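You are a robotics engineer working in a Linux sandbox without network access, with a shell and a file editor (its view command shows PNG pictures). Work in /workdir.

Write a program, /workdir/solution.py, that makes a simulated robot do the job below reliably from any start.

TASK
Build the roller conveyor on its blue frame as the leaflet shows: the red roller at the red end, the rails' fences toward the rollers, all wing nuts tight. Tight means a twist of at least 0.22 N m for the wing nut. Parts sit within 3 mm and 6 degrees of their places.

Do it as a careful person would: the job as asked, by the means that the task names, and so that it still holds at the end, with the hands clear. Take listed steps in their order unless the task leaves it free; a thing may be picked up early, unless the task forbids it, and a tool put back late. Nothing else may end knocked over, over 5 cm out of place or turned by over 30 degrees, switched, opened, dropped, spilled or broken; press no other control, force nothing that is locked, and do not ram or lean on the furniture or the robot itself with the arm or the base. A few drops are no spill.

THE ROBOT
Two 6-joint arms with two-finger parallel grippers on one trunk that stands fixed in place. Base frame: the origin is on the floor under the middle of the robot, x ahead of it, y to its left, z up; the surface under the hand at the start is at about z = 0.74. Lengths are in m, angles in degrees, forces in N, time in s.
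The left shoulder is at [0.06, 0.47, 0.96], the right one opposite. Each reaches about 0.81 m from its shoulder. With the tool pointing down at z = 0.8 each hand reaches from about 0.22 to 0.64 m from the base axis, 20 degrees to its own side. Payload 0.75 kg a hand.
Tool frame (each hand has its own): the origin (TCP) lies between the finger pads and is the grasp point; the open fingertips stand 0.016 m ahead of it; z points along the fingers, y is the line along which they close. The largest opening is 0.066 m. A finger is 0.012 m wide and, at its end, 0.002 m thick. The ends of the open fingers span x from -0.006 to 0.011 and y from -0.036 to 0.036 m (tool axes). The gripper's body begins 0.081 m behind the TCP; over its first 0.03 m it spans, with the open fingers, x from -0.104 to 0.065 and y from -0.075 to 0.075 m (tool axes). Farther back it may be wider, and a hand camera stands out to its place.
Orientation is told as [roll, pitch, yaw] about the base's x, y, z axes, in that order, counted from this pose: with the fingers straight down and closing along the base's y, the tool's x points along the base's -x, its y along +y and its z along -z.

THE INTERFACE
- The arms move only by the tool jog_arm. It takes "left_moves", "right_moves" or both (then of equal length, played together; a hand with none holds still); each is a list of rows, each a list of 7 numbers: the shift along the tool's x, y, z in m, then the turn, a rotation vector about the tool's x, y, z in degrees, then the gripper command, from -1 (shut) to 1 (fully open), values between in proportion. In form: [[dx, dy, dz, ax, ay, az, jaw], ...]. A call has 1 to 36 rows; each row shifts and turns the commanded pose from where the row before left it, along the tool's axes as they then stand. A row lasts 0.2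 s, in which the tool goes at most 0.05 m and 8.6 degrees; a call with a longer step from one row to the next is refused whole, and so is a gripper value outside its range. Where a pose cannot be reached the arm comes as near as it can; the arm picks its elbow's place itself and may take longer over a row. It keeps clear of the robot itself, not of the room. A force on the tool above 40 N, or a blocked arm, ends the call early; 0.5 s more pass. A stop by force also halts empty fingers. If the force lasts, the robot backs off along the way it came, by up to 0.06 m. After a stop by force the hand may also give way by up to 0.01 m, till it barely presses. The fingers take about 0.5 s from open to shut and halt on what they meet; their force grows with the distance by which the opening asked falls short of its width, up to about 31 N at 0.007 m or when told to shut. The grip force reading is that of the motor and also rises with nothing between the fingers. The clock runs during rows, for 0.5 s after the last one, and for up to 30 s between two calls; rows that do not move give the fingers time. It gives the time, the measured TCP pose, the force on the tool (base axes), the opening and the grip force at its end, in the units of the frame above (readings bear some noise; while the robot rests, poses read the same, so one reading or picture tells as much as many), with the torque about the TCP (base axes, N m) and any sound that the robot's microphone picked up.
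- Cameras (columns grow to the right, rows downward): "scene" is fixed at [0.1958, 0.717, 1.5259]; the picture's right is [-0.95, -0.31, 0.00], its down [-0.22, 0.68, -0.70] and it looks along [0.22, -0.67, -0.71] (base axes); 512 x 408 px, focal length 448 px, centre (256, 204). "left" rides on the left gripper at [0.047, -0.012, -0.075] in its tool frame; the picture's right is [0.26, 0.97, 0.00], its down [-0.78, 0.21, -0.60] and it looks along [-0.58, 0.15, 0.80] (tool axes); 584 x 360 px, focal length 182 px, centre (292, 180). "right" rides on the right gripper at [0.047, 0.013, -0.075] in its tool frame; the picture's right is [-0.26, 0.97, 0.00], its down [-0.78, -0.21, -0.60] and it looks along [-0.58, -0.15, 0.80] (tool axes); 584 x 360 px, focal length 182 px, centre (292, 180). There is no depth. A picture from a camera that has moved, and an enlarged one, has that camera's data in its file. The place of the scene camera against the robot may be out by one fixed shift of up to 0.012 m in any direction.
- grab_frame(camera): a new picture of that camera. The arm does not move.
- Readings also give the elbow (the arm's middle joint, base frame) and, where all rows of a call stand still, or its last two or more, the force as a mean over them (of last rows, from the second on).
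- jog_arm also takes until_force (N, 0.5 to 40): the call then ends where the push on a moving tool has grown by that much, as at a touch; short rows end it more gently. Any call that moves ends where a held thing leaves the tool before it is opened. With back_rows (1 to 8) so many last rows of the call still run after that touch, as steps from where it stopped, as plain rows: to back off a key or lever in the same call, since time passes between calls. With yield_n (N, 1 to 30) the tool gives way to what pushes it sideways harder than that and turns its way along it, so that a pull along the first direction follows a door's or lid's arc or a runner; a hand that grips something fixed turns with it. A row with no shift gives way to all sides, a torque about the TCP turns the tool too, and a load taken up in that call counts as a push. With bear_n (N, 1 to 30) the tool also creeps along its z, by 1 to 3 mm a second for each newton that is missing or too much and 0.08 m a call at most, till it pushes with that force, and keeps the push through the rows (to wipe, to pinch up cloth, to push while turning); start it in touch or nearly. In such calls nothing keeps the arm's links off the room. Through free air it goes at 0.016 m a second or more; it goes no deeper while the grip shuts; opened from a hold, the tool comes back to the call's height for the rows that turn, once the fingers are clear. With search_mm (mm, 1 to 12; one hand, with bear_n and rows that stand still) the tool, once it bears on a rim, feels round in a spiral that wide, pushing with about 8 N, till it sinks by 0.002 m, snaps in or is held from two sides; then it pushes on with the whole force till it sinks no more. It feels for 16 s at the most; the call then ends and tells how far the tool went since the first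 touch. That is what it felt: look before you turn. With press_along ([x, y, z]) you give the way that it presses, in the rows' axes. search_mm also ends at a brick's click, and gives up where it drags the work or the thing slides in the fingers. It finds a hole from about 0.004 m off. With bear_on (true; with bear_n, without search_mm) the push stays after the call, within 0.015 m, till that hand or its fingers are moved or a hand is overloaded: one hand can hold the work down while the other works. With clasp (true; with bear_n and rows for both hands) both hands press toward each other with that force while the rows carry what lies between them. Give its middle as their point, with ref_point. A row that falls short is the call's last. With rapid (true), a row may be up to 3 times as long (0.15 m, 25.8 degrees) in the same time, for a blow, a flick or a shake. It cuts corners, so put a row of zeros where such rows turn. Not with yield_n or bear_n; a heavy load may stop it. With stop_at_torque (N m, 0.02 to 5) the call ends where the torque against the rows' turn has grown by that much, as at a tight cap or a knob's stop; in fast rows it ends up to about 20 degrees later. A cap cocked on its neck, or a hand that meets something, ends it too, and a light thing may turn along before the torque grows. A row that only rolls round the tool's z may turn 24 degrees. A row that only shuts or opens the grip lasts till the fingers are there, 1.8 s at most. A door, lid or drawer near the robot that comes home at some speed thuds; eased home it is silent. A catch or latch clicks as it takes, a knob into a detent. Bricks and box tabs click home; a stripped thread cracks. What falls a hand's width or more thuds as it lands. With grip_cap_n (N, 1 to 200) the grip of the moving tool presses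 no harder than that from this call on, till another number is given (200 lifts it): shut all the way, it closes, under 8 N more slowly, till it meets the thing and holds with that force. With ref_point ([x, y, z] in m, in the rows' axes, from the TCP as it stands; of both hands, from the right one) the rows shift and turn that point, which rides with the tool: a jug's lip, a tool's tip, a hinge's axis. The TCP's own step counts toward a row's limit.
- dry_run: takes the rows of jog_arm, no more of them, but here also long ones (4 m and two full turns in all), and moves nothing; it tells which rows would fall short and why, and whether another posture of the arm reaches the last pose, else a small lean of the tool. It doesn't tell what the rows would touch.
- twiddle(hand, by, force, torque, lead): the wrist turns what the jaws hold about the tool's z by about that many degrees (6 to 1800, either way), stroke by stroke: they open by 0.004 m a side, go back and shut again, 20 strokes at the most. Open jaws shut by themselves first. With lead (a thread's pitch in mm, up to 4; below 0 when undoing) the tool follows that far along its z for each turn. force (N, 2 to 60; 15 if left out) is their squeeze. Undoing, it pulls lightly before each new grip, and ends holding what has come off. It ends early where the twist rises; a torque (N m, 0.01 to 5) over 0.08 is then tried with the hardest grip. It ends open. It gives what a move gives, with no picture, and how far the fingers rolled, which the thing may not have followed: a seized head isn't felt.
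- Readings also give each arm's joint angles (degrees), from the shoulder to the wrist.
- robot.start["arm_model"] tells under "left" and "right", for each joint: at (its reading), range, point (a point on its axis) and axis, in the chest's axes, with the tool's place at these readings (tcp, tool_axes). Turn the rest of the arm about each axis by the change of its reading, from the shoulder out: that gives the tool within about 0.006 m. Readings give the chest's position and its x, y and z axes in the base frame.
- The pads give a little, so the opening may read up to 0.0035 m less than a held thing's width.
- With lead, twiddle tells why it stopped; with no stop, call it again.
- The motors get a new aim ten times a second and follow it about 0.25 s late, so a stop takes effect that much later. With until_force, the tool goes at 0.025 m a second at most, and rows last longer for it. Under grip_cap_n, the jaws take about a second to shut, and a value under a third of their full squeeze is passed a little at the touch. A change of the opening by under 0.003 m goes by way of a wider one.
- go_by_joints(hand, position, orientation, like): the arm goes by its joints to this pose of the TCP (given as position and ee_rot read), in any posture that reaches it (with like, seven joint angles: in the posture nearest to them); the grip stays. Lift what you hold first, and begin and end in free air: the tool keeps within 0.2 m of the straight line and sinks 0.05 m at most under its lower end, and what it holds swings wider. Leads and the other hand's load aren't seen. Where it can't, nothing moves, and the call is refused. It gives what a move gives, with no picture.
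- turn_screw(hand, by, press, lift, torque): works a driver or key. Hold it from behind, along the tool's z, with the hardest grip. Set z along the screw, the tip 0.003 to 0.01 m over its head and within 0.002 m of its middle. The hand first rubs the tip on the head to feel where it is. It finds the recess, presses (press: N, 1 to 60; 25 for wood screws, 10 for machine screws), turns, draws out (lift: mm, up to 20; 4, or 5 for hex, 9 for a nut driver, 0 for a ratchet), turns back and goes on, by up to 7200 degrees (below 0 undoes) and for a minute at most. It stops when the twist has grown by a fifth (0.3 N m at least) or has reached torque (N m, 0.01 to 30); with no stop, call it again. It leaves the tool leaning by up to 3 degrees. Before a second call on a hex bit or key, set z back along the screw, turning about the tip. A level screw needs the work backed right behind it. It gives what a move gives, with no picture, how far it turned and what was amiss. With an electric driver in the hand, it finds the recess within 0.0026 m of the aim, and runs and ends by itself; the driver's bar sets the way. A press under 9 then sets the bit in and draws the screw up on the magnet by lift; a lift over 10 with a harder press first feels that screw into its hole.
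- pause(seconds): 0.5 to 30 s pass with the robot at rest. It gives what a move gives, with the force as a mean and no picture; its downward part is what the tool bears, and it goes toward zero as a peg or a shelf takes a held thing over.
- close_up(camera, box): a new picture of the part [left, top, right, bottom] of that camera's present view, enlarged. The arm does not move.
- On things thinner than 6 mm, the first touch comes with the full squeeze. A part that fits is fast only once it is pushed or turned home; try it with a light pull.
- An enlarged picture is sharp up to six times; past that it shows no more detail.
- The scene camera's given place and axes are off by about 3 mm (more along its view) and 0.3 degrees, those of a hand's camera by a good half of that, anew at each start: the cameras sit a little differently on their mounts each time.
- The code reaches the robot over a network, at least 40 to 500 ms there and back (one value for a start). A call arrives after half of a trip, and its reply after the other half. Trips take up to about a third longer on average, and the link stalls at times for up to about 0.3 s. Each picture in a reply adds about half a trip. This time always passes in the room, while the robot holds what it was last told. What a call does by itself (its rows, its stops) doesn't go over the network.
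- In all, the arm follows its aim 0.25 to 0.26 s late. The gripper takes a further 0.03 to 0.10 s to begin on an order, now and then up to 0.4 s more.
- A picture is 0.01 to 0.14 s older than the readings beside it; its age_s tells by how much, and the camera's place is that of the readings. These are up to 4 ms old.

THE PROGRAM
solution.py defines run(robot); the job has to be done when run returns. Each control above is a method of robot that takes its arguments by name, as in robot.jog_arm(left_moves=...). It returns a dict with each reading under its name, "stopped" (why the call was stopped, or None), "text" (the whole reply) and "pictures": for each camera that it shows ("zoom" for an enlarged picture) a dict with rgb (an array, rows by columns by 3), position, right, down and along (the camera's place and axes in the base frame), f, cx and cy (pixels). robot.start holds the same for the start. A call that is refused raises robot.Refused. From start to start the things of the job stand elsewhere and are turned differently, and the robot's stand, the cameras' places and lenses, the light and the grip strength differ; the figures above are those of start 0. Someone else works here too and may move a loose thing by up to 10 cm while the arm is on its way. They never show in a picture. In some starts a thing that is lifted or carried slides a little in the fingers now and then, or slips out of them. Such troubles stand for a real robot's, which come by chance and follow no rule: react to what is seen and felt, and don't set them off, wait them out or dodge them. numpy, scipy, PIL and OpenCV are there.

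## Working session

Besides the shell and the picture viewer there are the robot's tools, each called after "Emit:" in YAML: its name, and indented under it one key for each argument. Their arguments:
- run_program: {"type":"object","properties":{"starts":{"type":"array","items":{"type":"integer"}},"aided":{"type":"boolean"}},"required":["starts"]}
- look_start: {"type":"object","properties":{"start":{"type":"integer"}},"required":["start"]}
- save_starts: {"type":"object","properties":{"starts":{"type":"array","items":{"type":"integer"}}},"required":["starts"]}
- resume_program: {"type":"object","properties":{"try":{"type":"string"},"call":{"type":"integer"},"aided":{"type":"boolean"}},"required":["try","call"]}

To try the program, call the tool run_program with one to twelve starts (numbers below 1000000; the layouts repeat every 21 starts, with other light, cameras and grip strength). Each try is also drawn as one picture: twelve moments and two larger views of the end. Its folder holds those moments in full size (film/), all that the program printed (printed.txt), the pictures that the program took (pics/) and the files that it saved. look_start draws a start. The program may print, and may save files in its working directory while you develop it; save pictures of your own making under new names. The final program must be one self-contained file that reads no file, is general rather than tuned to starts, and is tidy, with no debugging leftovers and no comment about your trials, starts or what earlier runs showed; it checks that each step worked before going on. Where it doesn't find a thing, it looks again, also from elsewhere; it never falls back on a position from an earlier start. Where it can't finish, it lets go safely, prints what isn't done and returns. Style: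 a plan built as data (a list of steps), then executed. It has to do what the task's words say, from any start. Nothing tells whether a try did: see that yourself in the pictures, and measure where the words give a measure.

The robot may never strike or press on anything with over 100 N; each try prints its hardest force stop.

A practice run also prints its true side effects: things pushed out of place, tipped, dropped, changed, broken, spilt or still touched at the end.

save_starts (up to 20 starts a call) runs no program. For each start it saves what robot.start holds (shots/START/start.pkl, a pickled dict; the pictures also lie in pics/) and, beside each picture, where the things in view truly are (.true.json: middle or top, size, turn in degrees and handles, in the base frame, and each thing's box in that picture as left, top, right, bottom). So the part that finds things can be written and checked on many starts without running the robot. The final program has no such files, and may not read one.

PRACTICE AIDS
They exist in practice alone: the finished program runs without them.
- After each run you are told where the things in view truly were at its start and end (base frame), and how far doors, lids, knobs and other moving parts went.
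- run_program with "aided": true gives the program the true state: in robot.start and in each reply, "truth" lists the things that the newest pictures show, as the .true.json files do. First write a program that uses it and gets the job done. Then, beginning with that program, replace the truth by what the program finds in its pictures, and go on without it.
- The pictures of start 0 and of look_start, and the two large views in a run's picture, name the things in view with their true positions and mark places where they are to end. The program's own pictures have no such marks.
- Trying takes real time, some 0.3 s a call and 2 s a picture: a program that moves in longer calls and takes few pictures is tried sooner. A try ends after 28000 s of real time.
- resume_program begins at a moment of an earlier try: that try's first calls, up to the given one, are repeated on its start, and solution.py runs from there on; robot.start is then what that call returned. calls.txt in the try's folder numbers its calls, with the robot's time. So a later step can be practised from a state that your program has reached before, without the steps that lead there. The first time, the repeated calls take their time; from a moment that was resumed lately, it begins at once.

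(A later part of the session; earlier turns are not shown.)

```bash
cd /workdir && cat src/a_*.py src/b_*.py
```

```text
"""Builds the roller conveyor on its blue frame with two arms and their hand cameras.

Lengths are in mm and angles in radians. Places are in the base frame, with z = 0 on the table.
"""
from collections import namedtuple
from itertools import product

import cv2
import numpy as np
from scipy.spatial import ConvexHull
from scipy.spatial.transform import Rotation

DEG = np.pi / 180
TABLE_Z = 740.0
UP = np.array([0.0, 0.0, 1.0])


class Trouble(Exception):
    """Something did not work out; the step that met it may be tried again."""


# ---------------------------------------------------------------- poses

def pose(x=0.0, y=0.0, z=0.0, turn=(0, 0, 0)):
    """A 4 x 4 pose from a shift and a rotation vector."""
    T = np.eye(4)
    T[:3, :3] = cv2.Rodrigues(np.array(turn, float))[0]
    T[:3, 3] = x, y, z
    return T


def rx(angle):
    return pose(turn=(angle, 0, 0))


def ry(angle):
    return pose(turn=(0, angle, 0))


def rz(angle):
    return pose(turn=(0, 0, angle))


def inv(T):
    back = np.eye(4)
    back[:3, :3] = T[:3, :3].T
    back[:3, 3] = -T[:3, 3] @ T[:3, :3]
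    return back


def apply(T, points):
    return np.asarray(points) @ T[:3, :3].T + T[:3, 3]


def moved(T, by):
    """T shifted by by[:3] and turned by by[3:], both in its own axes."""
    return T @ pose(*by[:3], turn=by[3:])


def between(A, B):
    """The six numbers that move A to B."""
    T = inv(A) @ B
    return np.r_[T[:3, 3], Rotation.from_matrix(T[:3, :3]).as_rotvec()]


def raised(T, height):
    return pose(z=height) @ T


def norm(v):
    return np.linalg.norm(v, axis=-1)


def unit(v):
    return v / (norm(v)[..., None] + 1e-12)


def swing(a, b):
    """The shortest turn that takes direction a to direction b."""
    axis = np.cross(a, b)
    return pose(turn=unit(axis) * np.arctan2(norm(axis), np.dot(a, b)))


def adjoint(T):
    """Maps a small motion in the axes of T to the same motion about the world's origin."""
    A = np.zeros((6, 6))
    A[:3, :3] = A[3:, 3:] = T[:3, :3]
    A[:3, 3:] = np.cross(T[:3, 3], T[:3, :3].T).T
    return A


def ramp(value, zero, one):
    return np.clip((value - zero) / (one - zero), 0, 1)


# ---------------------------------------------------------------- shapes

class Shape:
    """A union of convex solids, with sample points along its edges and along rims that are drawn on it."""

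    def __init__(self, solids, spacing, rims=(), exact_above=-np.inf):
        self.solids = [np.array(solid, float) for solid in solids]
        self.corners = np.vstack(self.solids)
        self.middle = (self.corners.min(0) + self.corners.max(0)) / 2
        self.radius = norm(self.corners - self.middle).max()
        planes, self.first_plane, rows = [], [], []
        for solid in self.solids:
            hull = ConvexHull(solid)
            self.first_plane.append(len(planes))
            planes += list(np.unique(hull.equations.round(6), axis=0))
            for (i, k), j in np.ndenumerate(hull.neighbors):
                n1, n2 = hull.equations[[i, j], :3]
                if j > i and n1 @ n2 < 0.9995:
                    a, b = solid[np.delete(hull.simplices[i], k)]
                    count = max(1, round(norm(b - a) / spacing))
                    rows += [(a + (b - a) * (m + 0.5) / count, unit(b - a), n1, n2) for m in range(count)]
        for rim in map(np.array, rims):
            face = unit(np.cross(rim[1] - rim[0], rim[2] - rim[1]))
            rows += [((a + b) / 2, unit(b - a), face, face) for a, b in zip(rim, np.roll(rim, 1, 0))]
        self.planes = np.array(planes, np.float32)
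        rows = np.array([row for row in rows if row[0][2] > exact_above])
        for face in (2, 3):
            rows = rows[self.distance(rows[:, 0] + 0.2 * rows[:, face]) > 0.05]
        self.points, self.along, self.face1, self.face2 = rows.transpose(1, 0, 2)
        self.outposts = self.points[np.unique((self.points / 4).round(), axis=0, return_index=True)[1]]
        bend = (self.face1 * self.face2).sum(1)
        self.sharp = (bend < 0.6) | (bend > 0.9999)

    def heights(self, points):
        return np.float32(points) @ self.planes[:, :3].T + self.planes[:, 3]

    def distance(self, points):
        """A lower bound of each point's distance from the shape; below zero inside it."""
        return np.maximum.reduceat(self.heights(points), self.first_plane, axis=1).min(1)

    def hides(self, points, eye, grown):
        """Which points lie behind the shape, made thicker by `grown`, as seen from the eye."""
        a, b = self.heights(points) - grown, self.heights(eye) - grown
        crossing = a / np.where(a == b, 1e-6, a - b)
        enter = np.where(a > 0, np.where(b > 0, 2, crossing), 0)
        leave = np.where((a <= 0) & (b > 0), crossing, 1)
        return (np.maximum.reduceat(enter, self.first_plane, axis=1)
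                < np.minimum.reduceat(leave, self.first_plane, axis=1)).any(1)


BOTH = (-1, 1)
NOTCH_X, NOTCH_YS = 69.9, (-105, -35, 35, 105)
STUD_X, STUD_Y, STUD_TOP = 76.0, 148.0, 75.5
FRAME_TOP, RAIL_THICKNESS = 58.0, 3.0


def box(xs, ys, zs):
    return list(product(xs, ys, zs))


def about(middle, half):
    return middle - half, middle + half


def ring(radius, z, count=24, x=0, y=0):
    return [(x + radius * np.cos(a), y + radius * np.sin(a), z) for a in np.arange(count) * 2 * np.pi / count]


def frame_shape():
    """x runs across the conveyor and y along it, with the red end at -y."""
    solids = [box(about(0, STUD_X), about(end * 147.9, 9.9), (5.7, 25.5)) for end in BOTH]
    for side, end in product(BOTH, BOTH):
        x, y = side * 75.8, end * 147.9
        solids.append(box(about(x, 11.65), about(y, 11.35), (0, FRAME_TOP - 0.15)))
        stud = (16, side * STUD_X, end * STUD_Y)
        solids.append(ring(4, 57, *stud) + ring(4, STUD_TOP - 1, *stud) + ring(3.5, STUD_TOP, *stud))
    cuts = [-137] + [y for notch in NOTCH_YS for y in about(notch, 9.4)] + [137]
    for x in about(0, NOTCH_X):
        solids.append(box(about(x, 2.5), about(0, 137), (10.5, 34)))
        for a, b in zip(cuts[::2], cuts[1::2]):
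            solids.append(box(about(x, 2.5), (a, b), (33, 56)) + box(about(x, 1.8), (a + 0.7, b - 0.7), [FRAME_TOP]))
    return Shape(solids, 3)


def bush_shape():
    """x runs along the side plate that it sits on, y along the axle."""
    solids = []
    for ys, half, z0 in (((-7, -3.15), 12.85, 0), ((3.15, 7), 12.85, 0), ((-3.5, 3.5), 8.9, 4)):
        solids.append(box(about(0, half), ys, (z0, 13.25)))
        prong = ((4.45, z0), (half, z0), (half, 27.3), (5.55, 27.3), (4.45, 25.4))
        solids += [[(side * x, y, z) for x, z in prong for y in ys] for side in BOTH]
    for side, start in product(BOTH, (0, 30, 60)):
        arc = [(4.45 * np.sin(a * DEG), 17.7 - 4.45 * np.cos(a * DEG)) for a in (start, start + 30)]
        solids.append([(side * x, y, z) for x, z in arc + [(5.5, 12.3)] for y in about(0, 7)])
    return Shape(solids, 1.5)


def roller_shape():
    """The axle runs along x."""
    return Shape([[(z, x, y) for x, y, z in ring(radius, -half, count) + ring(radius, half, count)]
                  for radius, half, count in ((20, 57.9, 40), (16.4, 59.6, 32), (4, 77.4, 16))], 3)


def rail_shape():
    """x runs along the rail, and the fence stands at +y."""
    solids = [box(about(0, 160), about(0, 11.85), (0, RAIL_THICKNESS)), box(about(0, 107.4), (9.25, 11.85), (0, 29.8))]
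    return Shape(solids, 3, [ring(4.7, RAIL_THICKNESS, x=x) for x in about(0, STUD_Y)])


def nut_shape():
    """The wings stand out along x."""
    wing = ((6.4, 1.9), (10.3, 1.9), (19.2, 13.4), (18, 20), (12.7, 20), (6.4, 10.2))
    solids = [[(side * x, y, z) for x, z in wing for y in about(0, 1.55)] for side in BOTH]
    return Shape(solids + [ring(8.35, 0) + ring(7.9, 10.6)], 1.5, [ring(5, 10.6)])


def finger_shape(side):
    """One finger in tool axes, with the gripper shut."""
    def slab(outline):
        return [(x, side * (0.07 + 0.1 * (16.6 - z) + out), z) for x, z, thick in outline for out in (0, thick)]
    waist = [(19.7, -40, 21.1), (-21.7, -40, 21.1)]
    knuckle = [(x, z, 19) for x, z, _ in ring(7.9, 0, 16, 23, -53.4)]
    return Shape([slab(waist + [(8.63, 16.6, 1.1), (-1.74, 16.6, 1.1)]),
                  slab(waist + knuckle + [(-27.3, -56, 21.1), (-27.3, -68, 21.1)])], 2, exact_above=-36)


FINGERS = [finger_shape(side) for side in BOTH]
FINGERTIP = np.array([3.45, 0, 16.6])
PALM = Shape([box((-104, 65), about(0, 75), (-130, -81)), box((35, 65), about(0, 32), (-90, -61))], 15)


# ---------------------------------------------------------------- the kit

# T: the tool's pose in the part's axes; width: of the part between the fingers;
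# fitting: whether the part can be put into the conveyor with this grip.
Grip = namedtuple("Grip", "T width fitting")

# colour: what to search the pictures for; rests: how it can lie, the usual way first;
# twins: the turns that leave it looking the same; entry: how far above its place it first meets the frame.
Kind = namedtuple("Kind", "name shape colour rests twins grips entry")


def grips(point, yaws, width, fitting_tilt, most_tilt=50):
    """Grips with the fingertips around a point, tilted about the line along which the fingers close."""
    return [Grip(pose(*point) @ rz(yaw * DEG) @ ry(np.pi + tilt * DEG) @ pose(*-FINGERTIP), width, abs(tilt) <= fitting_tilt)
            for yaw in yaws for tilt in range(-most_tilt, most_tilt + 1, 5)]


def lying(shape, turn):
    return raised(turn, -apply(turn, shape.corners)[:, 2].min())


def kinds():
    half_turns = [pose(), rz(np.pi)]
    frame, bush, roller, rail, nut = frame_shape(), bush_shape(), roller_shape(), rail_shape(), nut_shape()
    yield Kind("frame", frame, "blue", [pose()], [pose()],
               grips((-NOTCH_X, 0, 40), (-90, 90), 5, -1, 35), 0)
    yield Kind("saddle bush", bush, "grey", [lying(bush, turn) for turn in (pose(), rx(np.pi / 2), ry(np.pi / 2), rx(np.pi))],
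               half_turns, grips((0, 0, 9), [0], 14.1, 35) + grips((0, 0, 12), [90], 26, -1), FRAME_TOP - 31.5)
    for name, colour in (("steel roller", "grey"), ("red roller", "red")):
        yield Kind(name, roller, colour, [pose(z=35), pose(z=20)],
                   [turn @ rx(spin * DEG) for turn in half_turns for spin in range(-30, 31, 6)],
                   grips((0, 0, -8), [0], 40, 30), FRAME_TOP + 4 - 47.4)
    yield Kind("guide rail", rail, "yellow", [pose(), lying(rail, rx(-np.pi / 2))], [pose()],
               grips((0, 10.5, 12), (0, 180), 3, 35), STUD_TOP - FRAME_TOP)
    yield Kind("wing nut", nut, "grey", [pose()], half_turns,
               grips((-FINGERTIP[0], 0, 3), [0], 16, 0, 0) + grips((0, 0, 5.5), [0], 16, -1),
               STUD_TOP - FRAME_TOP - RAIL_THICKNESS)


FRAME, BUSH, STEEL_ROLLER, RED_ROLLER, RAIL, NUT = kinds()
FRAME_WITH_RAILS = FRAME._replace(grips=grips((10.5 - STUD_X, 0, FRAME_TOP + 14), (-90, 90), 3, -1, 35))
KIT = [FRAME] + [RAIL] * 2 + [RED_ROLLER] + [STEEL_ROLLER] * 3 + [BUSH] * 8 + [NUT] * 4
```

```bash
cd /workdir && cat src/c_*.py src/d_*.py
```

```text
# ---------------------------------------------------------------- where things are

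class Belief:
    """A Kalman filter over the joints' offsets, the cameras' mounts and the poses of all things."""

    def __init__(self):
        self.nodes, self.cov = [], np.zeros((0, 0))

    def add(self, node):
        self.nodes.append(node)
        self.cov = np.pad(self.cov, (0, 6))
        return slice(len(self.cov) - 6, len(self.cov))

    def blur(self, node, cov, kept=1.0):
        """Keeps that share of what is known about the node and adds doubt."""
        self.cov[node.slot] *= kept
        self.cov[:, node.slot] *= kept
        self.cov[node.slot, node.slot] += cov

    def predict(self, camera, node):
        """The node's pose in the camera's axes, its derivative by the state and its covariance."""
        T = node.world()
        A = adjoint(inv(T)) @ (node.motions() - camera.motions())
        return inv(camera.world()) @ T, A, A @ self.cov @ A.T

    def update(self, camera, node, seen, information):
        """Takes in that the camera has seen the node at that pose."""
        done = np.zeros(len(self.cov))
        for _ in range(3):
            T, A, S = self.predict(camera, node)
            gain = self.cov @ A.T @ information @ np.linalg.inv(S @ information + np.eye(6))
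            change = gain @ (between(T, seen) + A @ done) - done
            done += change
            for other in self.nodes:
                other.nudge(change[other.slot])
        self.cov -= gain @ (A @ self.cov)
        self.cov = (self.cov + self.cov.T) / 2


def variances(spread):
    """A covariance from three deviations in mm and three in degrees."""
    return np.diag((np.array(spread) * [1, 1, 1, DEG, DEG, DEG]) ** 2)


class Node:
    """An uncertain pose, fixed to its parent or, with none, to the table."""

    def __init__(self, belief, parent=None, T=None, spread=0.0, shape=None):
        self.belief, self.slot, self.shape = belief, belief.add(self), shape
        self.put(parent, pose() if T is None else T, spread)

    def put(self, parent, T, spread):
        self.parent, self.T = parent, T
        self.loosen(spread, kept=0)

    def loosen(self, spread, kept=1.0):
        """Adds doubt, given in the parent's axes."""
        B = np.kron(np.eye(2), self.T[:3, :3].T)
        self.belief.blur(self, B @ variances(spread) @ B.T, kept)

    def world(self):
        return self.parent.world() @ self.T if self.parent else self.T

    def motions(self):
        J = self.parent.motions() if self.parent else np.zeros((6, len(self.belief.cov)))
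        J[:, self.slot] = self.own_motions()
        return J

    def own_motions(self):
        return adjoint(self.world())

    def nudge(self, by):
        self.T = moved(self.T, by)


# ---------------------------------------------------------------- arms

UPPER_ARM, ELBOW_JOG, FOREARM, HAND = 300.0, 60.0, 300.0, 200.0
JOINT_AXES = (2, 1, 1, 2, 1, 2)
LINKS = (pose(), pose(ELBOW_JOG, 0, UPPER_ARM), pose(z=FOREARM), pose(), pose(), pose(z=HAND))
JOINT_MIN = np.array([-120, -80, 15, -100, 15, -166]) * DEG
JOINT_MAX = np.array([120, 67.5, 150, 100, 118, 166]) * DEG
LONGEST_REACH = 600.0
WIDEST = 66.0


def chain(shoulder, q):
    """The tool's pose and each joint's motion about the world's origin."""
    T, motions = pose(*shoulder), np.zeros((6, 6))
    places = np.zeros((6, 3))
    for j, (axis, link) in enumerate(zip(JOINT_AXES, LINKS)):
        places[j], motions[3:, j] = T[:3, 3], T[:3, axis]
        T = T @ pose(turn=np.eye(3)[axis] * q[j]) @ link
    motions[:3] = np.cross(places, motions[3:].T).T
    return T, motions


def joints_for(shoulder, T, longest=605.0):
    """Joint angles for one tool pose or a stack of them, and how far the wrist would be from the shoulder."""
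    wrist = T[..., :3, 3] - HAND * T[..., :3, 2] - shoulder
    reach = norm(wrist)
    span, upper = np.clip(reach, 50, longest), np.hypot(UPPER_ARM, ELBOW_JOG)
    slope, waist = np.arccos(wrist[..., 2] / reach), np.arctan2(wrist[..., 1], wrist[..., 0])
    lift = slope - np.arccos((upper ** 2 + span ** 2 - FOREARM ** 2) / (2 * upper * span))
    lift = lift - np.arctan2(ELBOW_JOG, UPPER_ARM)
    pitch = slope + np.arccos((FOREARM ** 2 + span ** 2 - upper ** 2) / (2 * FOREARM * span))
    R = Rotation.from_euler("ZY", np.stack([waist, pitch], -1)).inv().as_matrix() @ T[..., :3, :3]
    return np.stack([waist, lift, pitch - lift, np.arctan2(R[..., 1, 2], R[..., 0, 2]),
                     np.arccos(R[..., 2, 2]), np.arctan2(R[..., 2, 1], -R[..., 2, 0])], -1), reach


class Joints(Node):
    """The tool's pose by the joints' readings and their offsets."""

    def __init__(self, belief, shoulder):
        self.shoulder, self.reading, self.offset = shoulder, np.zeros(6), np.zeros(6)
        super().__init__(belief)
        belief.blur(self, np.diag((np.array([1.2, 1, 1, 3.5, 2.5, 3]) * DEG) ** 2))

    def own_motions(self):
        return self.axes

    def nudge(self, by):
        self.offset = self.offset + by
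        self.T, self.axes = chain(self.shoulder, self.reading + self.offset)


class Arm:
    """Moves one arm by its joints, leading each by the slack that its friction gives it."""

    WOBBLE = np.array([0.5, 0.5, 0.5, 0.12, 0.12, 0.12])
    SAG = np.array([0, 0.4, 0, 0, 0, 0]) * DEG
    SLACK = np.array([0.3, 0.72, 0.42, 0.1, 0.08, 0.22]) * DEG
    TRIAL_SHIFTS = np.array(list(product(*[np.linspace(-8, 8, 33)] * 3))) * [1, 1, 2.5]

    def __init__(self, robot, belief, name):
        self.robot, self.name = robot, name
        self.side = 1 if name == "left" else -1
        self.shoulder = np.array([60, 470 * self.side, 960 - TABLE_Z])
        self.joints = Joints(belief, self.shoulder)
        self.tool = Node(belief, self.joints, spread=self.WOBBLE)
        self.fingers = [Node(belief, self.tool, shape=shape) for shape in FINGERS]
        self.read(robot.start)
        picture = robot.start["pictures"][name]
        u, _, vt = np.linalg.svd(np.c_[picture["right"], picture["down"], picture["along"]])
        lens = pose(*(np.array(picture["position"]) * 1000 - TABLE_Z * UP))
        lens[:3, :3] = u @ vt
        self.camera = Node(belief, self.tool, inv(self.tool.world()) @ lens, (2, 2, 2, 0.25, 0.25, 0.25))
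        self.whole_view = Picture(picture)
        self.aim, self.jaw, self.held = self.joints.reading, WIDEST, None

    @property
    def q(self):
        return self.joints.reading + self.joints.offset

    def read(self, reply):
        T = pose(*(np.array(reply[self.name + "_position"]) * 1000 - TABLE_Z * UP))
        T[:3, :3] = Rotation.from_euler("xyz", reply[self.name + "_ee_rot"], degrees=True).as_matrix() * [-1, 1, -1]
        reading = joints_for(self.shoulder, T)[0]
        kept = 0.99 * np.exp(-norm(reading - self.joints.reading) / (30 * DEG))
        self.tool.T = moved(pose(), kept * between(pose(), self.tool.T))
        self.tool.loosen(self.WOBBLE * np.sqrt(1 - kept ** 2), kept)
        self.joints.reading = reading
        self.joints.nudge(0)
        self.reply, self.opening = reply, reply[self.name + "_opening"] * 1000
        for side, finger in zip(BOTH, self.fingers):
            finger.put(self.tool, pose(y=side * self.opening / 2), (0.05, 0.2, 0.05, 0.05, 0.05, 0.05))

    def solve(self, T):
        return joints_for(self.shoulder, T @ inv(self.tool.T), LONGEST_REACH)[0]

    def strain(self, T):
        """How awkward tool poses are for this arm: infinite where it cannot work in them."""
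        q, reach = joints_for(self.shoulder, T)
        able = ((q > JOINT_MIN) & (q < JOINT_MAX)).all(-1) & (reach < LONGEST_REACH - 8)
        lean = np.arccos(np.clip(-T[..., 2, 2], -1, 1))
        cost = (lean / (30 * DEG)) ** 2 + ramp(reach, 550, 590) ** 2 + 0.3 * (q[..., 5] / np.pi) ** 2
        return np.where(able, cost, np.inf)

    def send(self, aims, jaw, **options):
        """Plays one row for each aim. Tells why the robot stopped early, if it did."""
        self.jaw = float(np.clip(jaw, 0, WIDEST))
        for first in range(0, len(aims), 36):
            rows, at = [], chain(self.shoulder, self.aim)[0]
            for self.aim in aims[first:first + 36]:
                to = chain(self.shoulder, self.aim)[0]
                rows.append([*(between(at, to) / [1000, 1000, 1000, DEG, DEG, DEG]).tolist(), 2 * self.jaw / WIDEST - 1])
                at = to
            self.read(self.robot.jog_arm(**{self.name + "_moves": rows}, **options))
            if self.reply["stopped"]:
                self.aim = self.joints.reading - self.SAG
                return self.reply["stopped"]
        return None

    def take_up_slack(self, went):
        """After a free move, each joint that went somewhere trails its aim by about its whole slack."""
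        lead = np.clip(self.aim + self.SAG - self.joints.reading, -self.SLACK, self.SLACK)
        trailing = np.where(abs(went) > 0.12 * DEG, self.SLACK * np.sign(went), lead)
        self.aim = self.joints.reading - self.SAG + 0.6 * lead + 0.4 * trailing

    def glide(self, path, jaw=None, speed=40.0, touching=False):
        """Goes through a list of joint angles, at `speed` mm a row at most."""
        aims, at, aim = [], self.q, self.aim
        for goal in path:
            end = goal - self.joints.offset - self.SAG + self.SLACK * np.clip((goal - at) / (0.2 * DEG), -1, 1)
            T, axes = chain(self.shoulder, (at + goal) / 2)
            motion = adjoint(inv(T)) @ axes @ (end - aim)
            count = int(max(norm(motion[:3]) / speed, norm(motion[3:]) / (7 * DEG))) + 1
            aims += list(np.linspace(aim, end, count + 1)[1:])
            last, at, aim = at, goal, end
        if len(aims) > 1:
            aims.insert(-1, 0.7 * aims[-1] + 0.3 * aims[-2])
        if self.send(aims + aims[-1:], self.jaw if jaw is None else jaw):
            raise Trouble(f"the {self.name} arm was stopped: {self.reply['stopped']}")
        if not touching:
            self.take_up_slack(self.q - last)

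    def shift_aim(self, by):
        if self.send([joints_for(self.shoulder, pose(*by) @ chain(self.shoulder, self.aim)[0])[0]] * 2, self.jaw):
            raise Trouble(f"the {self.name} arm was stopped: {self.reply['stopped']}")

    def inch(self, by, touching=False):
        """Shifts the tool a little, by the shift of the aim that does it best through the joints' slack.

        Against something fixed it presses instead, the harder the longer the shift is.
        """
        J = adjoint(pose(*-self.joints.T[:3, 3])) @ self.joints.axes
        shifts, before = self.TRIAL_SHIFTS + by, self.q
        lead = self.aim + self.SAG - self.joints.reading + shifts @ np.linalg.inv(J)[:, :3].T
        miss = (lead - np.clip(lead, -self.SLACK, self.SLACK)) @ J[:3].T - by
        best = shifts[(norm(miss * [1, 1, 0.5]) ** 2 + 0.001 * norm(shifts) ** 2).argmin()]
        self.shift_aim(best)
        LOG(2, 'inch', by, 'cmd', best, 'went', J[:3] @ (self.q - before), 'F', self.reply[self.name + '_ft_force'])  #DEV
        if not touching:
            self.take_up_slack(self.q - before)

    def line(self, T, jaw=None, **options):
        """Goes straight to a tool pose."""
        start = self.tool.world()
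        way = between(start, T)
        count = int(norm(way[:3]) / 12) + 1
        self.glide([self.solve(moved(start, way * (k + 1) / count)) for k in range(count)], jaw, **options)

    def settle(self, T, point, within):
        """Works a point, given in tool axes, to where it would be with the tool at T."""
        for attempt in range(12):
            miss = apply(T, point) - apply(self.tool.world(), point)
            if norm(miss / within) < max(1, attempt / 5):
                LOG(1, 'settle', attempt, miss, between(self.tool.world(), T)[3:] / DEG)  #DEV
                return
            if norm(miss) > 30:
                break
            self.inch(0.85 * miss)
        raise Trouble(f"the {self.name} hand does not get to its place")

    def grip(self, width):
        self.send([self.aim] * 3, width)

    def release(self, width):
        """Stops pushing and opens the fingers."""
        T = chain(self.shoulder, self.aim)[0]
        T[:3, 3] = chain(self.shoulder, self.joints.reading - self.SAG)[0][:3, 3]
        self.send([joints_for(self.shoulder, T)[0]] * 3, width)
```

```bash
cd /workdir && cat src/e_*.py src/f_*.py
```

```text
# ---------------------------------------------------------------- pictures

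Sighting = namedtuple("Sighting", "quality T information share")


def sample(image, pixels):
    return cv2.remap(image, np.ascontiguousarray(pixels, np.float32), None, cv2.INTER_LINEAR,
                     borderMode=cv2.BORDER_REPLICATE)


def fill(mask, outlines, grown=0):
    """Paints the convex hulls of sets of pixels, widened by that many pixels."""
    for pixels in outlines:
        hull = cv2.convexHull(np.int32(np.clip(pixels, -1e4, 1e4) * 8))
        cv2.fillConvexPoly(mask, hull, 1, shift=3)
        if grown >= 1:
            cv2.polylines(mask, [hull], True, 1, int(2 * grown), shift=3)
    return mask


class Picture:
    """A camera's picture with its lens. All poses here are in the camera's axes."""

    def __init__(self, picture):
        self.rgb, self.f = np.float32(picture["rgb"]), picture["f"]
        self.centre = np.array([picture["cx"], picture["cy"]]) - 0.5
        self.size = np.array(self.rgb.shape[1::-1])
        self.layers = {}

    def pixels(self, points):
        return points[..., :2] / np.maximum(points[..., 2:], 1) * self.f + self.centre

    def shows(self, points):
        pixels = self.pixels(points)
        return ((pixels > 3) & (pixels < self.size - 4)).all(-1) & (points[..., 2] > 10)

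    def tones(self):
        """Brightness, redness and blueness, in logarithms."""
        r, g, b = cv2.split(np.log(cv2.GaussianBlur(self.rgb, (0, 0), 0.7) + 12))
        return (r + g + b) / 3, r - g, b - g

    def layer(self, scale):
        """The image to find edges in: plain colours at the finest scale, mostly hue at the coarser ones."""
        if scale not in self.layers:
            image = self.rgb if scale == 1 else cv2.merge(self.tones()) * np.float32([70, 160, 160])
            self.layers[scale] = cv2.GaussianBlur(image, (0, 0), 0.7 * scale)
        return self.layers[scale]

    def colours(self):
        """How much each pixel looks like each material, judged against the table's own colour."""
        light, red, blue = self.tones()
        wood = (red > 0.1) & (red < 0.6) & (blue < -0.2) & (blue > -2.6 * red)
        if wood.sum() < 500:
            return dict.fromkeys(("blue", "red", "yellow", "wood", "grey"), 0 * light)
        red, blue = red / np.median(red[wood]), blue / np.median(blue[wood])
        lit = ramp(light - np.median(light[wood]), -1.2, -0.8)
        found = {"blue": ramp(blue, -0.3, -0.6) * ramp(red, -0.4, -0.8) * lit,
                 "red": ramp(red, 1.8, 2.5),
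                 "yellow": ramp(blue - red, 0.55, 0.9) * ramp(blue, 0.9, 1.2)}
        found["wood"] = ramp(abs(blue - red), 0.6, 0.4) * ramp(blue + red, 1.2, 1.5) * (1 - found["red"])
        odd = abs(light - cv2.medianBlur(np.uint8(40 * light), 31) / np.float32(40))
        found["grey"] = (np.maximum(ramp(blue + red, 1.7, 1.1), ramp(odd, 0.25, 0.6))
                         * (1 - found["blue"]) * (1 - found["red"]) * (1 - found["yellow"]))
        return found

    def silhouette(self, bodies, grown=0):
        outlines = [apply(T, solid) for shape, T in bodies for solid in shape.solids]
        return fill(np.zeros(self.rgb.shape[:2], np.float32),
                    [self.pixels(points) for points in outlines if points[:, 2].min() > 5], grown)

    def outline(self, shape, T, blockers):
        """The shape's edge points that can be seen, how plainly each should show, and what share is not hidden."""
        eye, points = inv(T)[:3, 3], apply(T, shape.points)
        view = unit(eye - shape.points)
        a, b = (shape.face1 * view).sum(1), (shape.face2 * view).sum(1)
        contour = (a > 0) != (b > 0)
        index = np.flatnonzero(contour | (shape.sharp & (a > 0.12) & (b > 0.12)))
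        index = facing = index[~shape.hides(shape.points[index], eye, -0.05)]
        index = index[self.shows(points[index])]
        for other, place in blockers:
            middle = apply(place, other.middle)
            near = index[norm(np.cross(unit(points[index]), middle)) < other.radius + 2]
            if len(near):
                back = inv(place)
                index = np.setdiff1d(index, near[other.hides(apply(back, points[near]), back[:3, 3], 0.4)], True)
        return index, 0.3 + 0.7 * contour[index], len(index) / len(facing)

    def project(self, shape, T, index):
        """The edge points' pixels, the edges' normals, and how a move of the shape shifts them along these."""
        points = apply(T, shape.points[index])
        normals = unit(np.cross(points, shape.along[index] @ T[:3, :3].T)[:, :2])
        slope = np.c_[normals, -(normals * points[:, :2]).sum(1) / points[:, 2]] * self.f / points[:, 2:] @ T[:3, :3]
        return self.pixels(points), normals, np.c_[slope, np.cross(shape.points[index], slope)]

    def edges(self, pixels, normals, scale, reach):
        """How far along each normal the likeliest edge lies, in pixels, and whether there is one."""
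        steps = np.arange(-reach - 2, reach + 3)
        across = pixels[:, None] + normals[:, None] * steps[:, None] * scale
        aside = normals[:, None, ::-1] * [1.5 * scale, -1.5 * scale]
        profile = sum(sample(self.layer(scale), across + side * aside) for side in (-1, 0, 1)) / 3
        contrast = norm(profile[:, 2:] - profile[:, :-2])
        before, here, after = contrast[:, :-2], contrast[:, 1:-1], contrast[:, 2:]
        peak = (here > before) & (here >= after) & (here > 8)
        best = np.arange(len(peak)), (peak * np.sqrt(here) * np.exp(-0.8 * (steps[2:-2] / reach) ** 2)).argmax(1)
        a, b, c = before[best], here[best], after[best]
        return scale * (steps[2:-2][best[1]] + peak[best] * (a - c) / np.minimum(2 * (a - 2 * b + c), -1e-6)), peak[best]

    def slide(self, shape, T, blockers, reach):
        """T swung about the camera, by up to `reach` pixels, to where its outline lies on edges."""
        index = self.outline(shape, T, blockers)[0]
        if len(index) < 10:
            return T
        pixels, normals, _ = self.project(shape, T, index[::len(index) // 120 + 1])
        scale = 1.5 if reach < 15 else 3 if reach < 45 else 6
        steps = np.arange(-round(reach / scale), round(reach / scale) + 1) * scale
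        shifts = np.array(list(product(steps, steps)))
        ahead, behind = (sample(self.layer(scale), (pixels + side * scale * normals)[:, None] + shifts) for side in BOTH)
        shift = shifts[(np.sqrt(norm(ahead - behind)).sum(0) * (1 - 0.1 * (norm(shifts) / reach) ** 2)).argmax()]
        middle = pixels.mean(0) - self.centre
        return swing(np.r_[middle, self.f], np.r_[middle + shift, self.f]) @ T

    def fit(self, shape, T, blockers, expected, cov, scales):
        """Pulls the shape's outline from T onto the picture's edges, coarse to fine."""
        prior = np.linalg.inv(cov)
        for scale, reach in [(scale, 4) for scale in scales] + [(1, 3), (1, 2)]:
            index, plainness, share = self.outline(shape, T, blockers)
            if len(index) < 15:
                return Sighting(0, T, None, 0)
            for _ in range(2):
                pixels, normals, J = self.project(shape, T, index)
                offset, found = self.edges(pixels, normals, scale, reach)
                pull, step = prior @ between(T, expected), np.zeros(6)
                for _ in range(4):
                    miss = (offset - J @ step) / (scale * reach)
                    weight = found / (1 + (miss / 0.3) ** 2) ** 2 / (0.6 * scale * reach) ** 2
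                    information = J.T * weight @ J
                    step = np.linalg.solve(information + prior, J.T @ (weight * offset) + pull)
                T = moved(T, step)
        tolerance = 0.7 + 0.1 * self.f / apply(T, shape.points[index])[:, 2]
        floor = variances([0.1] * 3 + [6 / shape.radius] * 3)
        information = np.linalg.solve(np.eye(6) + information @ floor, information)
        return Sighting(np.average(found & (abs(offset - J @ step) < tolerance), weights=plainness), T, information, share)

    def track(self, shape, expected, cov, blockers, enough, tries):
        """Finds a shape near its expected pose, starting from other likely poses while the fit is poor."""
        index, _, share = self.outline(shape, expected, blockers)
        if len(index) < 20:
            return Sighting(0, expected, None, 0)
        J = self.project(shape, expected, index)[2]
        doubt = np.sqrt(((J @ cov) * J).sum(1).mean())
        scales = [scale for scale in (6, 3, 1.5) if scale < min(doubt, 0.05 * shape.radius * self.f / norm(expected[:3, 3]))]
        draws = np.random.default_rng(0).multivariate_normal(np.zeros(6), cov, tries - 1)
        best = None
        for draw in [np.zeros(6), *draws]:
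            T = moved(expected, draw)
            if doubt > 2:
                T = self.slide(shape, T, blockers, min(3 * doubt, 90))
            seen = self.fit(shape, T, blockers, expected, cov, scales)
            seen = seen._replace(quality=seen.quality * min(1, 1.2 * seen.share / share))
            if best is None or seen.quality > best.quality:
                best = seen
            if best.quality > enough:
                break
        return best


# ---------------------------------------------------------------- the bench as the cameras show it

CELL, MAP_CORNER, MAP_SIZE = 3.0, np.array([120.0, -660.0]), (250, 540)
MAP_POINTS = np.dstack(np.meshgrid(*map(np.arange, MAP_SIZE))) * CELL + MAP_CORNER
GAZE = unit(np.array([-0.2, 0.0, 1.0]))
GOOD_FIT, FAIR_FIT = 0.62, 0.52


def on_table(shift, turn):
    """The spread of a pose that is unsure only along the table."""
    return shift, shift, 0.1, 0.1, 0.1, turn


def footprint(bodies, grown=0.0):
    """The table map's cells under these shapes."""
    return fill(np.zeros(MAP_SIZE[::-1], np.uint8),
                [(apply(T, solid)[:, :2] - MAP_CORNER) / CELL for shape, T in bodies for solid in shape.solids], grown / CELL)


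def matches(colour, wood, shape, turns, count):
    """The best places and turns for a shape on the map: its colour must lie under it and wood around it."""
    half = int((shape.radius + 25) / CELL)
    scores = []
    for turn in turns:
        outlines = [apply(turn, solid)[:, :2] / CELL + half for solid in shape.solids]
        core, near, far = (fill(np.zeros((2 * half + 1,) * 2, np.float32), outlines, grown) for grown in (0, 3, 6))
        scores.append(cv2.filter2D(colour, -1, core / core.sum()) * cv2.filter2D(wood, -1, (far - near) / (far - near).sum()))
    best, which = np.max(scores, 0), np.argmax(scores, 0)
    for _ in range(count):
        cell = np.unravel_index(best.argmax(), best.shape)
        if best[cell] < 0.2:
            return
        T = pose(*MAP_POINTS[cell]) @ turns[which[cell]]
        LOG(2, 'match', T[:2, 3], best[cell])  #DEV
        best *= 1 - footprint([(shape, T)], 12)
        yield T


class Thing(Node):
    """A part of the kit. Its parent is the hand that holds it, or the frame once it is fitted."""

    def __init__(self, belief, kind):
        super().__init__(belief, shape=kind.shape)
        self.kind, self.known = kind, False

    def hand_over(self, parent, ideal, free, spread):
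        """Fixes the thing to another parent at the ideal pose; along and about the free axes it stays as it is."""
        T = inv(parent.world()) @ self.world() if parent else self.world()
        placed = pose(turn=Rotation.from_matrix(T[:3, :3] @ ideal[:3, :3].T).as_rotvec() * free[3:]) @ ideal
        placed[:3, 3] = ideal[:3, 3] + (T - ideal)[:3, 3] * free[:3]
        self.put(parent, placed, spread)


class Bench:
    """Knows the arms, the things and the bare table, and keeps that up to date from pictures."""

    def __init__(self, robot):
        self.robot, self.belief = robot, Belief()
        self.arms = [Arm(robot, self.belief, name) for name in ("right", "left")]
        self.things = [Thing(self.belief, kind) for kind in KIT]
        self.frame, self.probe = self.things[0], Node(self.belief)
        self.table, self.cradle = footprint([]), footprint([])

    def known(self, *but):
        return [thing for thing in self.things if thing.known and thing not in but]

    def snap(self, arm, points=None, margin=8.0):
        """A picture from the hand's camera, enlarged as far as these points allow."""
        view = arm.whole_view
        if points is not None:
            points = apply(inv(arm.camera.world()), points)
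            points = points[view.shows(points)]
        if points is not None and len(points):
            pixels, border = view.pixels(points), margin * view.f / points[:, 2:]
            low, high = (pixels - border).min(0), (pixels + border).max(0)
            size = view.size * max(1 / 6, *(high - low) / view.size)
            if size[0] < 0.85 * view.size[0]:
                corner = np.clip((low + high - size) / 2, 0, view.size - size)
                reply = self.robot.close_up(camera=arm.name, box=np.r_[corner, corner + size].tolist())
                return Picture(reply["pictures"]["zoom"])
        return Picture(self.robot.grab_frame(camera=arm.name)["pictures"][arm.name])

    def in_view(self, arm, nodes):
        back = inv(arm.camera.world())
        return [(node.shape, back @ node.world()) for node in nodes]

    def blockers(self, arm, node):
        return self.in_view(arm, [other for other in arm.fingers + self.known() if other is not node])

    def sight(self, arm, picture, node, tries=4, share=0.15):
        """Finds a node in the picture near where it is believed to be, and learns from it."""
        expected, _, cov = self.belief.predict(arm.camera, node)
        seen = picture.track(node.shape, expected, cov, self.blockers(arm, node), 0.78, tries)
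        SEEN(self, arm, node, expected, cov, seen)  #DEV
        if seen.quality < FAIR_FIT or seen.share < share:
            return False
        self.belief.update(arm.camera, node, seen.T, seen.information)
        return True

    def look(self, arm, node, **options):
        return self.sight(arm, self.snap(arm, apply(node.world(), node.shape.points)), node, **options)

    def overhead(self, arm, picture, image, height):
        """An image laid out on the table map, as if all that it shows were at that height."""
        camera = arm.camera.world()
        places = np.dstack([MAP_POINTS, np.full(self.table.shape, height)])
        points = apply(inv(camera), places)
        steep = unit(camera[:3, 3] - places)[..., 2] > 0.6
        return sample(np.float32(image), picture.pixels(points)) * (picture.shows(points) & steep)

    def discover_frame(self, arm, picture):
        colours = picture.colours()
        blue, red, wood = (self.overhead(arm, picture, colours[name], 35) for name in ("blue", "red", "wood"))
        turns = [rz(yaw * DEG) for yaw in range(-90, 90, 4)]
        for T in matches(cv2.dilate(blue + red, np.ones((3, 3))), 0.5 + wood / 2, FRAME.shape, turns, 2):
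            redness = (red - blue) * footprint([(FRAME.shape, T)], 9)
            if (redness * ((MAP_POINTS - T[:2, 3]) @ T[:2, 1])).sum() > 0:
                T = T @ rz(np.pi)
            self.frame.put(None, T, on_table(30, 8))
            expected, _, cov = self.belief.predict(arm.camera, self.frame)
            cov = np.linalg.inv(np.linalg.inv(cov) + np.linalg.inv(variances((5, 5, 20, 6, 6, 2))))
            seen = picture.track(FRAME.shape, expected, cov, self.blockers(arm, self.frame), 1, 10)
            if seen.quality > FAIR_FIT and seen.share > 0.5:
                self.belief.update(arm.camera, self.frame, seen.T, seen.information)
                self.frame.known = True
                return True
        return False

    def missing(self, kind):
        return [thing for thing in self.things if thing.kind is kind and not thing.known]

    def identify(self, arm, guesses):
        """Looks closely at one place and takes the best of these (kind, pose) guesses, if it fits well."""
        picture = self.snap(arm, np.vstack([apply(T, kind.shape.corners) for kind, T in guesses]), 15)
        blockers, trials = self.blockers(arm, None), []
        for kind, T in guesses:
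            self.probe.put(None, T, on_table(6, 8))
            expected, _, cov = self.belief.predict(arm.camera, self.probe)
            trials.append((picture.track(kind.shape, expected, cov, blockers, 1, 1), kind, T))
        for seen, kind, T in sorted(trials, key=lambda trial: trial[0].quality)[-3:]:
            trials.append((picture.track(kind.shape, seen.T, variances((2, 2, 1, 1, 1, 3)), blockers, 0.85, 6), kind, T))
        seen, kind, T = max(trials, key=lambda trial: trial[0].quality * (trial[0].share > 0.7))
        LOG(1, 'identify', kind.name, T[:2, 3], np.array(sorted(t[0].quality for t in trials)[-4:]), 'sh', seen.share, 'other', max([t[0].quality for t in trials if t[1] is not kind] + [0]))  #DEV
        NOTE('fit', tag='identify ' + kind.name, kind=kind.name, T=seen.T, quality=seen.quality, blockers=self.blockers(arm, None))  #DEV
        if seen.quality > GOOD_FIT and seen.share > 0.7 and self.missing(kind):
            thing = self.missing(kind)[0]
            thing.put(None, T, on_table(20, 30))
            self.belief.update(arm.camera, thing, seen.T, seen.information)
            thing.known = True

    def search(self, arm):
        """Takes a picture, maps the bare table in it and identifies the things that are still missing."""
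        picture = self.snap(arm)
        if self.frame.known:
            self.sight(arm, picture, self.frame, tries=1, share=0.3)
        colours = picture.colours()
        open_view = 1 - picture.silhouette(self.in_view(arm, arm.fingers), 4)
        self.table |= self.overhead(arm, picture, colours["wood"] * open_view, 0) > 0.5
        for alike in ((RAIL,), (RED_ROLLER,), (STEEL_ROLLER,), (BUSH, NUT)):
            first, wanted = alike[0], sum(len(self.missing(kind)) for kind in alike)
            if not wanted:
                continue
            unexplained = colours[first.colour] * open_view * (1 - picture.silhouette(self.in_view(arm, self.known()), 4))
            height = apply(first.rests[0], first.shape.middle)[2]
            colour, wood = (self.overhead(arm, picture, image, height) for image in (unexplained, colours["wood"]))
            turns = [pose()] if first is BUSH else [rz(yaw * DEG) for yaw in range(0, 180, 4)]
            yaws = range(0, 180, 15) if first is BUSH else (-3, 0, 3, 177, 180, 183)
            for T in matches(colour, wood, first.shape, turns, wanted + 2):
                if any(map(self.missing, alike)) and self.in_plain_view(arm, first.shape, T @ first.rests[0]):
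                    self.identify(arm, [(kind, T @ rz(yaw * DEG) @ kind.rests[0]) for kind in alike for yaw in yaws])

    def in_plain_view(self, arm, shape, T):
        return arm.whole_view.outline(shape, inv(arm.camera.world()) @ T, self.blockers(arm, None))[2] > 0.7
```

```bash
cd /workdir && cat src/g_*.py src/h_*.py
```

```text
# ---------------------------------------------------------------- getting about

TRUNK_FRONT, TRUNK_TOP = 175.0, 98.0
SURVEY = ((490, 40), (330, 120), (300, 430), (300, 680), (500, 330), (660, 300), (640, 40))
CALIBRATION = (((490, 40), 340, 0), ((470, 70), 260, -60), ((470, 30), 270, 50))


class Scout(Bench):
    """Moves the arms over the bench and looks around with them."""

    def __init__(self, robot):
        super().__init__(robot)
        self.out = list(self.arms)

    def load(self, arm):
        """The corners of the hand and of what it holds, in tool axes."""
        carried = [node for node in arm.fingers + self.known() if node.parent is arm.tool]
        return np.vstack([PALM.corners] + [apply(node.T, node.shape.corners) for node in carried])

    def travel(self, arm, goal, jaw=None):
        """Takes the tool to a pose: up, across above everything, and down. The other arm makes way first."""
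        for other in self.out:
            if other is not arm:
                self.withdraw(other)
        self.out = [arm]
        self.cross(arm, goal, jaw)

    def withdraw(self, arm):
        self.cross(arm, chain(arm.shoulder, np.array([10 * arm.side, -25, 115, 0, 90, 0]) * DEG)[0])

    def cross(self, arm, goal, jaw=None):
        load, start = self.load(arm), arm.tool.world()
        level = 15 + max([STUD_TOP] + [apply(thing.world(), thing.shape.corners)[:, 2].max()
                                       for thing in self.known() if thing.parent is not arm.tool])

        def aloft(T):
            return raised(T, max(0, level - apply(T, load)[:, 2].min()))

        def upright(A, B):
            count = int(np.ceil(abs(B[2, 3] - A[2, 3]) / 20))
            return [arm.solve(A + (B - A) * (k + 1) / count) for k in range(count)]

        path = upright(start, aloft(start))
        if path and jaw is not None and jaw != arm.jaw:
            arm.glide(path)
            path = []
        first, last = arm.solve(aloft(start)), arm.solve(aloft(goal))
        count = int(max(norm(goal[:3, 3] - start[:3, 3]) / 60, norm(last - first) / (12 * DEG))) + 1
        for q in np.linspace(first, last, count + 1)[1:-1]:
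            T = aloft(chain(arm.shoulder, q)[0])
            intrusion = TRUNK_FRONT + 15 - apply(T, load[len(PALM.corners):])[:, 0].min()
            path.append(arm.solve(pose(x=max(0, intrusion)) @ T))
        arm.glide(path + [last] + upright(aloft(goal), goal), jaw)

    def view(self, arm, place, distance=340, yaw=0, jaw=WIDEST):
        """Points the clear part of a hand's camera at a place on the table."""
        outward = unit(np.r_[place - arm.shoulder[:2], 0])
        tool = rz((yaw - 15) * arm.side * DEG) @ ry(np.pi) @ pose(*-(arm.camera.T[:3, 3] + distance * GAZE))
        poses = np.array([pose(*place, turn=np.cross(outward, UP) * lean * DEG) @ tool for lean in range(0, 50, 5)])
        strain = arm.strain(poses)
        if np.isfinite(strain.min()):
            self.travel(arm, poses[strain.argmin()], jaw)

    def calibrate(self, arm):
        """Learns the camera's mount from the fingers, and the joints' offsets from several views of the frame."""
        views = 0
        for (x, y), distance, yaw in CALIBRATION + tuple((place, 340, 0) for place in SURVEY):
            place = np.array([x, y * arm.side], float)
            self.view(arm, (place + self.frame.T[:2, 3]) / 2 if self.frame.known else place, distance, yaw)
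            picture = self.snap(arm)
            views += self.sight(arm, picture, self.frame, 12, 0.3) if self.frame.known else self.discover_frame(arm, picture)
            if views == len(CALIBRATION):
                break
        else:
            raise Trouble("the frame is not found")
        for width in (14, 45):
            arm.grip(width)
            picture = self.snap(arm, np.vstack([apply(finger.world(), finger.shape.points) for finger in arm.fingers]), 1)
            for finger in arm.fingers:
                self.sight(arm, picture, finger)

    def survey(self):
        """Finds the frame and all parts."""
        for arm in self.arms:
            self.calibrate(arm)
            for x, y in SURVEY:
                self.view(arm, np.array([x, y * arm.side]))
                self.search(arm)

        self.chart()

    def chart(self):
        """Completes the table's map: the table goes on under the parts, and the rollers' cradle is no table."""
        hull = fill(footprint([]), [np.argwhere(self.table)[:, ::-1]])
        self.table |= hull & footprint([(thing.shape, thing.T) for thing in self.known()], 18)
        self.table &= abs(MAP_POINTS[..., 1] - self.frame.T[1, 3]) < 380
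        rollers = [apply(thing.T, box(about(0, 58), about(0, 40), [0])) for thing in self.known() if thing.shape is RED_ROLLER.shape]
        if rollers:
            self.cradle = fill(footprint([]), [(np.vstack(rollers)[:, :2] - MAP_CORNER) / CELL])


# ---------------------------------------------------------------- choosing grips and routes

# One carry by one arm. hold: the tool's pose in the thing's axes; the thing ends at the goal, turned by the twin.
Leg = namedtuple("Leg", "cost arm hold width goal twin", defaults=[None] * 5)
FINGER_ROOM = 12.0
TRUNK = np.array(box((TRUNK_FRONT - 40, TRUNK_FRONT), range(-600, 601, 30), [TRUNK_TOP]))


def cheapest(bounds, evaluate, limit=None, nothing=(np.inf, None)):
    """Works choices out in the order of their costs' lower bounds; returns the result whose first item is least."""
    best = nothing
    for flat in np.argsort(bounds, axis=None)[:limit]:
        if bounds.flat[flat] >= best[0] - 0.02:
            break
        best = min(best, evaluate(*np.unravel_index(flat, bounds.shape)), key=lambda result: result[0])
    return best


def crowding(tool, opening, obstacles):
    """What it costs that the hand comes near other things: infinite if it would touch them."""
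    hand = [(PALM, tool)] + [(shape, tool @ pose(y=side * opening / 2)) for side, shape in zip(BOTH, FINGERS)]
    gap = apply(tool, PALM.corners)[:, 2].min() - 4
    for shape, T in hand:
        near = obstacles[norm(obstacles - apply(T, shape.middle)) < shape.radius + 12]
        if len(near):
            gap = min(gap, shape.distance(apply(inv(T), near)).min() - 4 * (shape is PALM))
    return ramp(gap, 7, 1) if gap > 1 else np.inf


class Planner(Scout):
    """Works out which arm takes a thing, by which grip and by way of which place."""

    def obstacles(self, but):
        others = [thing for thing in self.known(but) if thing.parent is not but]
        return np.vstack([TRUNK] + [apply(thing.world(), thing.shape.outposts) for thing in others])

    def strains(self, kind, poses, fitting=False):
        """The strain of holding a part at these poses, by arm, pose, twin and grip."""
        tools = (np.array(poses)[:, None] @ np.array(kind.twins))[:, :, None] @ np.array([grip.T for grip in kind.grips])
        usable = (tools[..., 2, 2] < -0.55) & [grip.fitting or not fitting for grip in kind.grips]
        strains = np.full((len(self.arms), *usable.shape), np.inf)
        if usable.any():
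            strains[:, usable] = [arm.strain(tools[usable]) for arm in self.arms]
        return strains

    def leg(self, thing, start, goal, fitting):
        """The best way to carry a thing from one pose to another in a single grip."""
        kind, obstacles = thing.kind, self.obstacles(thing)
        strains = self.strains(kind, [start, goal], fitting)

        def at(end, a, g):
            place, grip = (start, goal)[end], kind.grips[g]
            return cheapest(strains[a, end, :, g], lambda t: (strains[a, end, t, g] + crowding(
                place @ kind.twins[t] @ grip.T, grip.width + FINGER_ROOM, obstacles), kind.twins[t]))

        def carry(a, g):
            (taking, taken), (placing, placed) = at(0, a, g), at(1, a, g)
            if taken is None or placed is None:
                return Leg(np.inf)
            return Leg(taking + placing, self.arms[a], taken @ kind.grips[g].T, kind.grips[g].width, goal, placed @ inv(taken))
        return cheapest(strains.min(2).sum(1), carry, nothing=Leg(np.inf))

    def bare(self, *but):
        """The map's cells where there is table and nothing on it, these things aside."""
        return self.table & ~self.cradle & ~footprint([(thing.shape, thing.world()) for thing in self.known(*but)])

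    def spots(self, thing, bare, turns, margin, step):
        """Poses in which a thing has room on the bare cells."""
        half = int(norm(thing.shape.corners).max() + margin) // int(CELL) + 2
        found = []
        for turn in turns:
            outlines = [apply(turn, solid)[:, :2] / CELL + half for solid in thing.shape.solids]
            stamp = fill(np.zeros((2 * half + 1,) * 2, np.uint8), outlines, margin / CELL)
            room = cv2.erode(bare, stamp, borderValue=0)[::step, ::step] > 0
            found += [pose(*place) @ turn for place in MAP_POINTS[::step, ::step][room]]
        return np.reshape(found, (-1, 4, 4))

    def relay(self, thing, goal):
        """The first leg of the best way to a goal by a stop on the table; its cost is that of the whole way."""
        kind, start = thing.kind, thing.world()
        spots = self.spots(thing, self.bare(thing), [rz(yaw * DEG) @ kind.rests[0] for yaw in range(0, 180, 30)], 18, 7)
        spots = spots[(spots[:, 0, 3] < 560) & (norm(spots[:, :2, 3] - goal[:2, 3]) < 450)]
        at_start, at_goal = self.strains(kind, [start]).min(2), self.strains(kind, [goal], True).min(2)
        at_spots = self.strains(kind, spots).min(2)
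        first, second = (at_start + at_spots).min((0, 2)), (at_spots + at_goal).min((0, 2))
        detour = 4 + at_spots.min((0, 2))

        def by(s):
            leg = self.leg(thing, start, spots[s], False)
            return leg._replace(cost=leg.cost + min(detour[s], self.leg(thing, spots[s], goal, True).cost))
        return cheapest(first + np.minimum(second, detour), by, 150, Leg(np.inf))

    def clearing(self, distance):
        """Where to park the things that are in the way if the frame slides that far; None if it cannot be done."""
        slab = apply(self.frame.T, box((min(distance, 0) - 88, max(distance, 0) + 88), about(0, 160), [0]))
        swept, near = (fill(footprint([]), [(slab[:, :2] - MAP_CORNER) / CELL], margin / CELL) for margin in (3, 12))
        ahead = apply(self.frame.T, box(np.sign(distance) * np.array([88, abs(distance) + 108]), about(0, 168), [0]))
        ahead = fill(footprint([]), [(ahead[:, :2] - MAP_CORNER) / CELL] if distance else [])
        starts = {thing: thing.T for thing in self.known(self.frame)
                  if not thing.parent and (ahead & footprint([(thing.shape, thing.T)])).any()}
        if (swept & self.cradle).any() and distance:
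            return None
        moves = []
        for thing in sorted(starts, key=lambda thing: -thing.T[0, 3] * distance):
            yaws = [90] if thing.kind is RAIL else range(0, 180, 45)
            heading = pose(turn=between(pose(), self.frame.T)[3:] * UP)
            turns = [heading @ rz(yaw * DEG) @ thing.kind.rests[0] for yaw in yaws]
            spots = self.spots(thing, self.bare(thing) & ~near, turns, *((9, 1) if thing.kind is RAIL else (24, 7)))
            packing = norm(spots[:, :3, 3] - thing.T[:3, 3]) / 300 + (thing.kind is RAIL) * spots[:, 0, 3] / 10

            def to(s):
                return packing[s] + self.leg(thing, thing.T, spots[s], False).cost, spots[s]
            moves.append((thing, cheapest(packing, to, 12)[1]))
            if moves[-1][1] is None:
                moves = None
                break
            thing.T = moves[-1][1]
        for thing, T in starts.items():
            thing.T = T
        return moves
```

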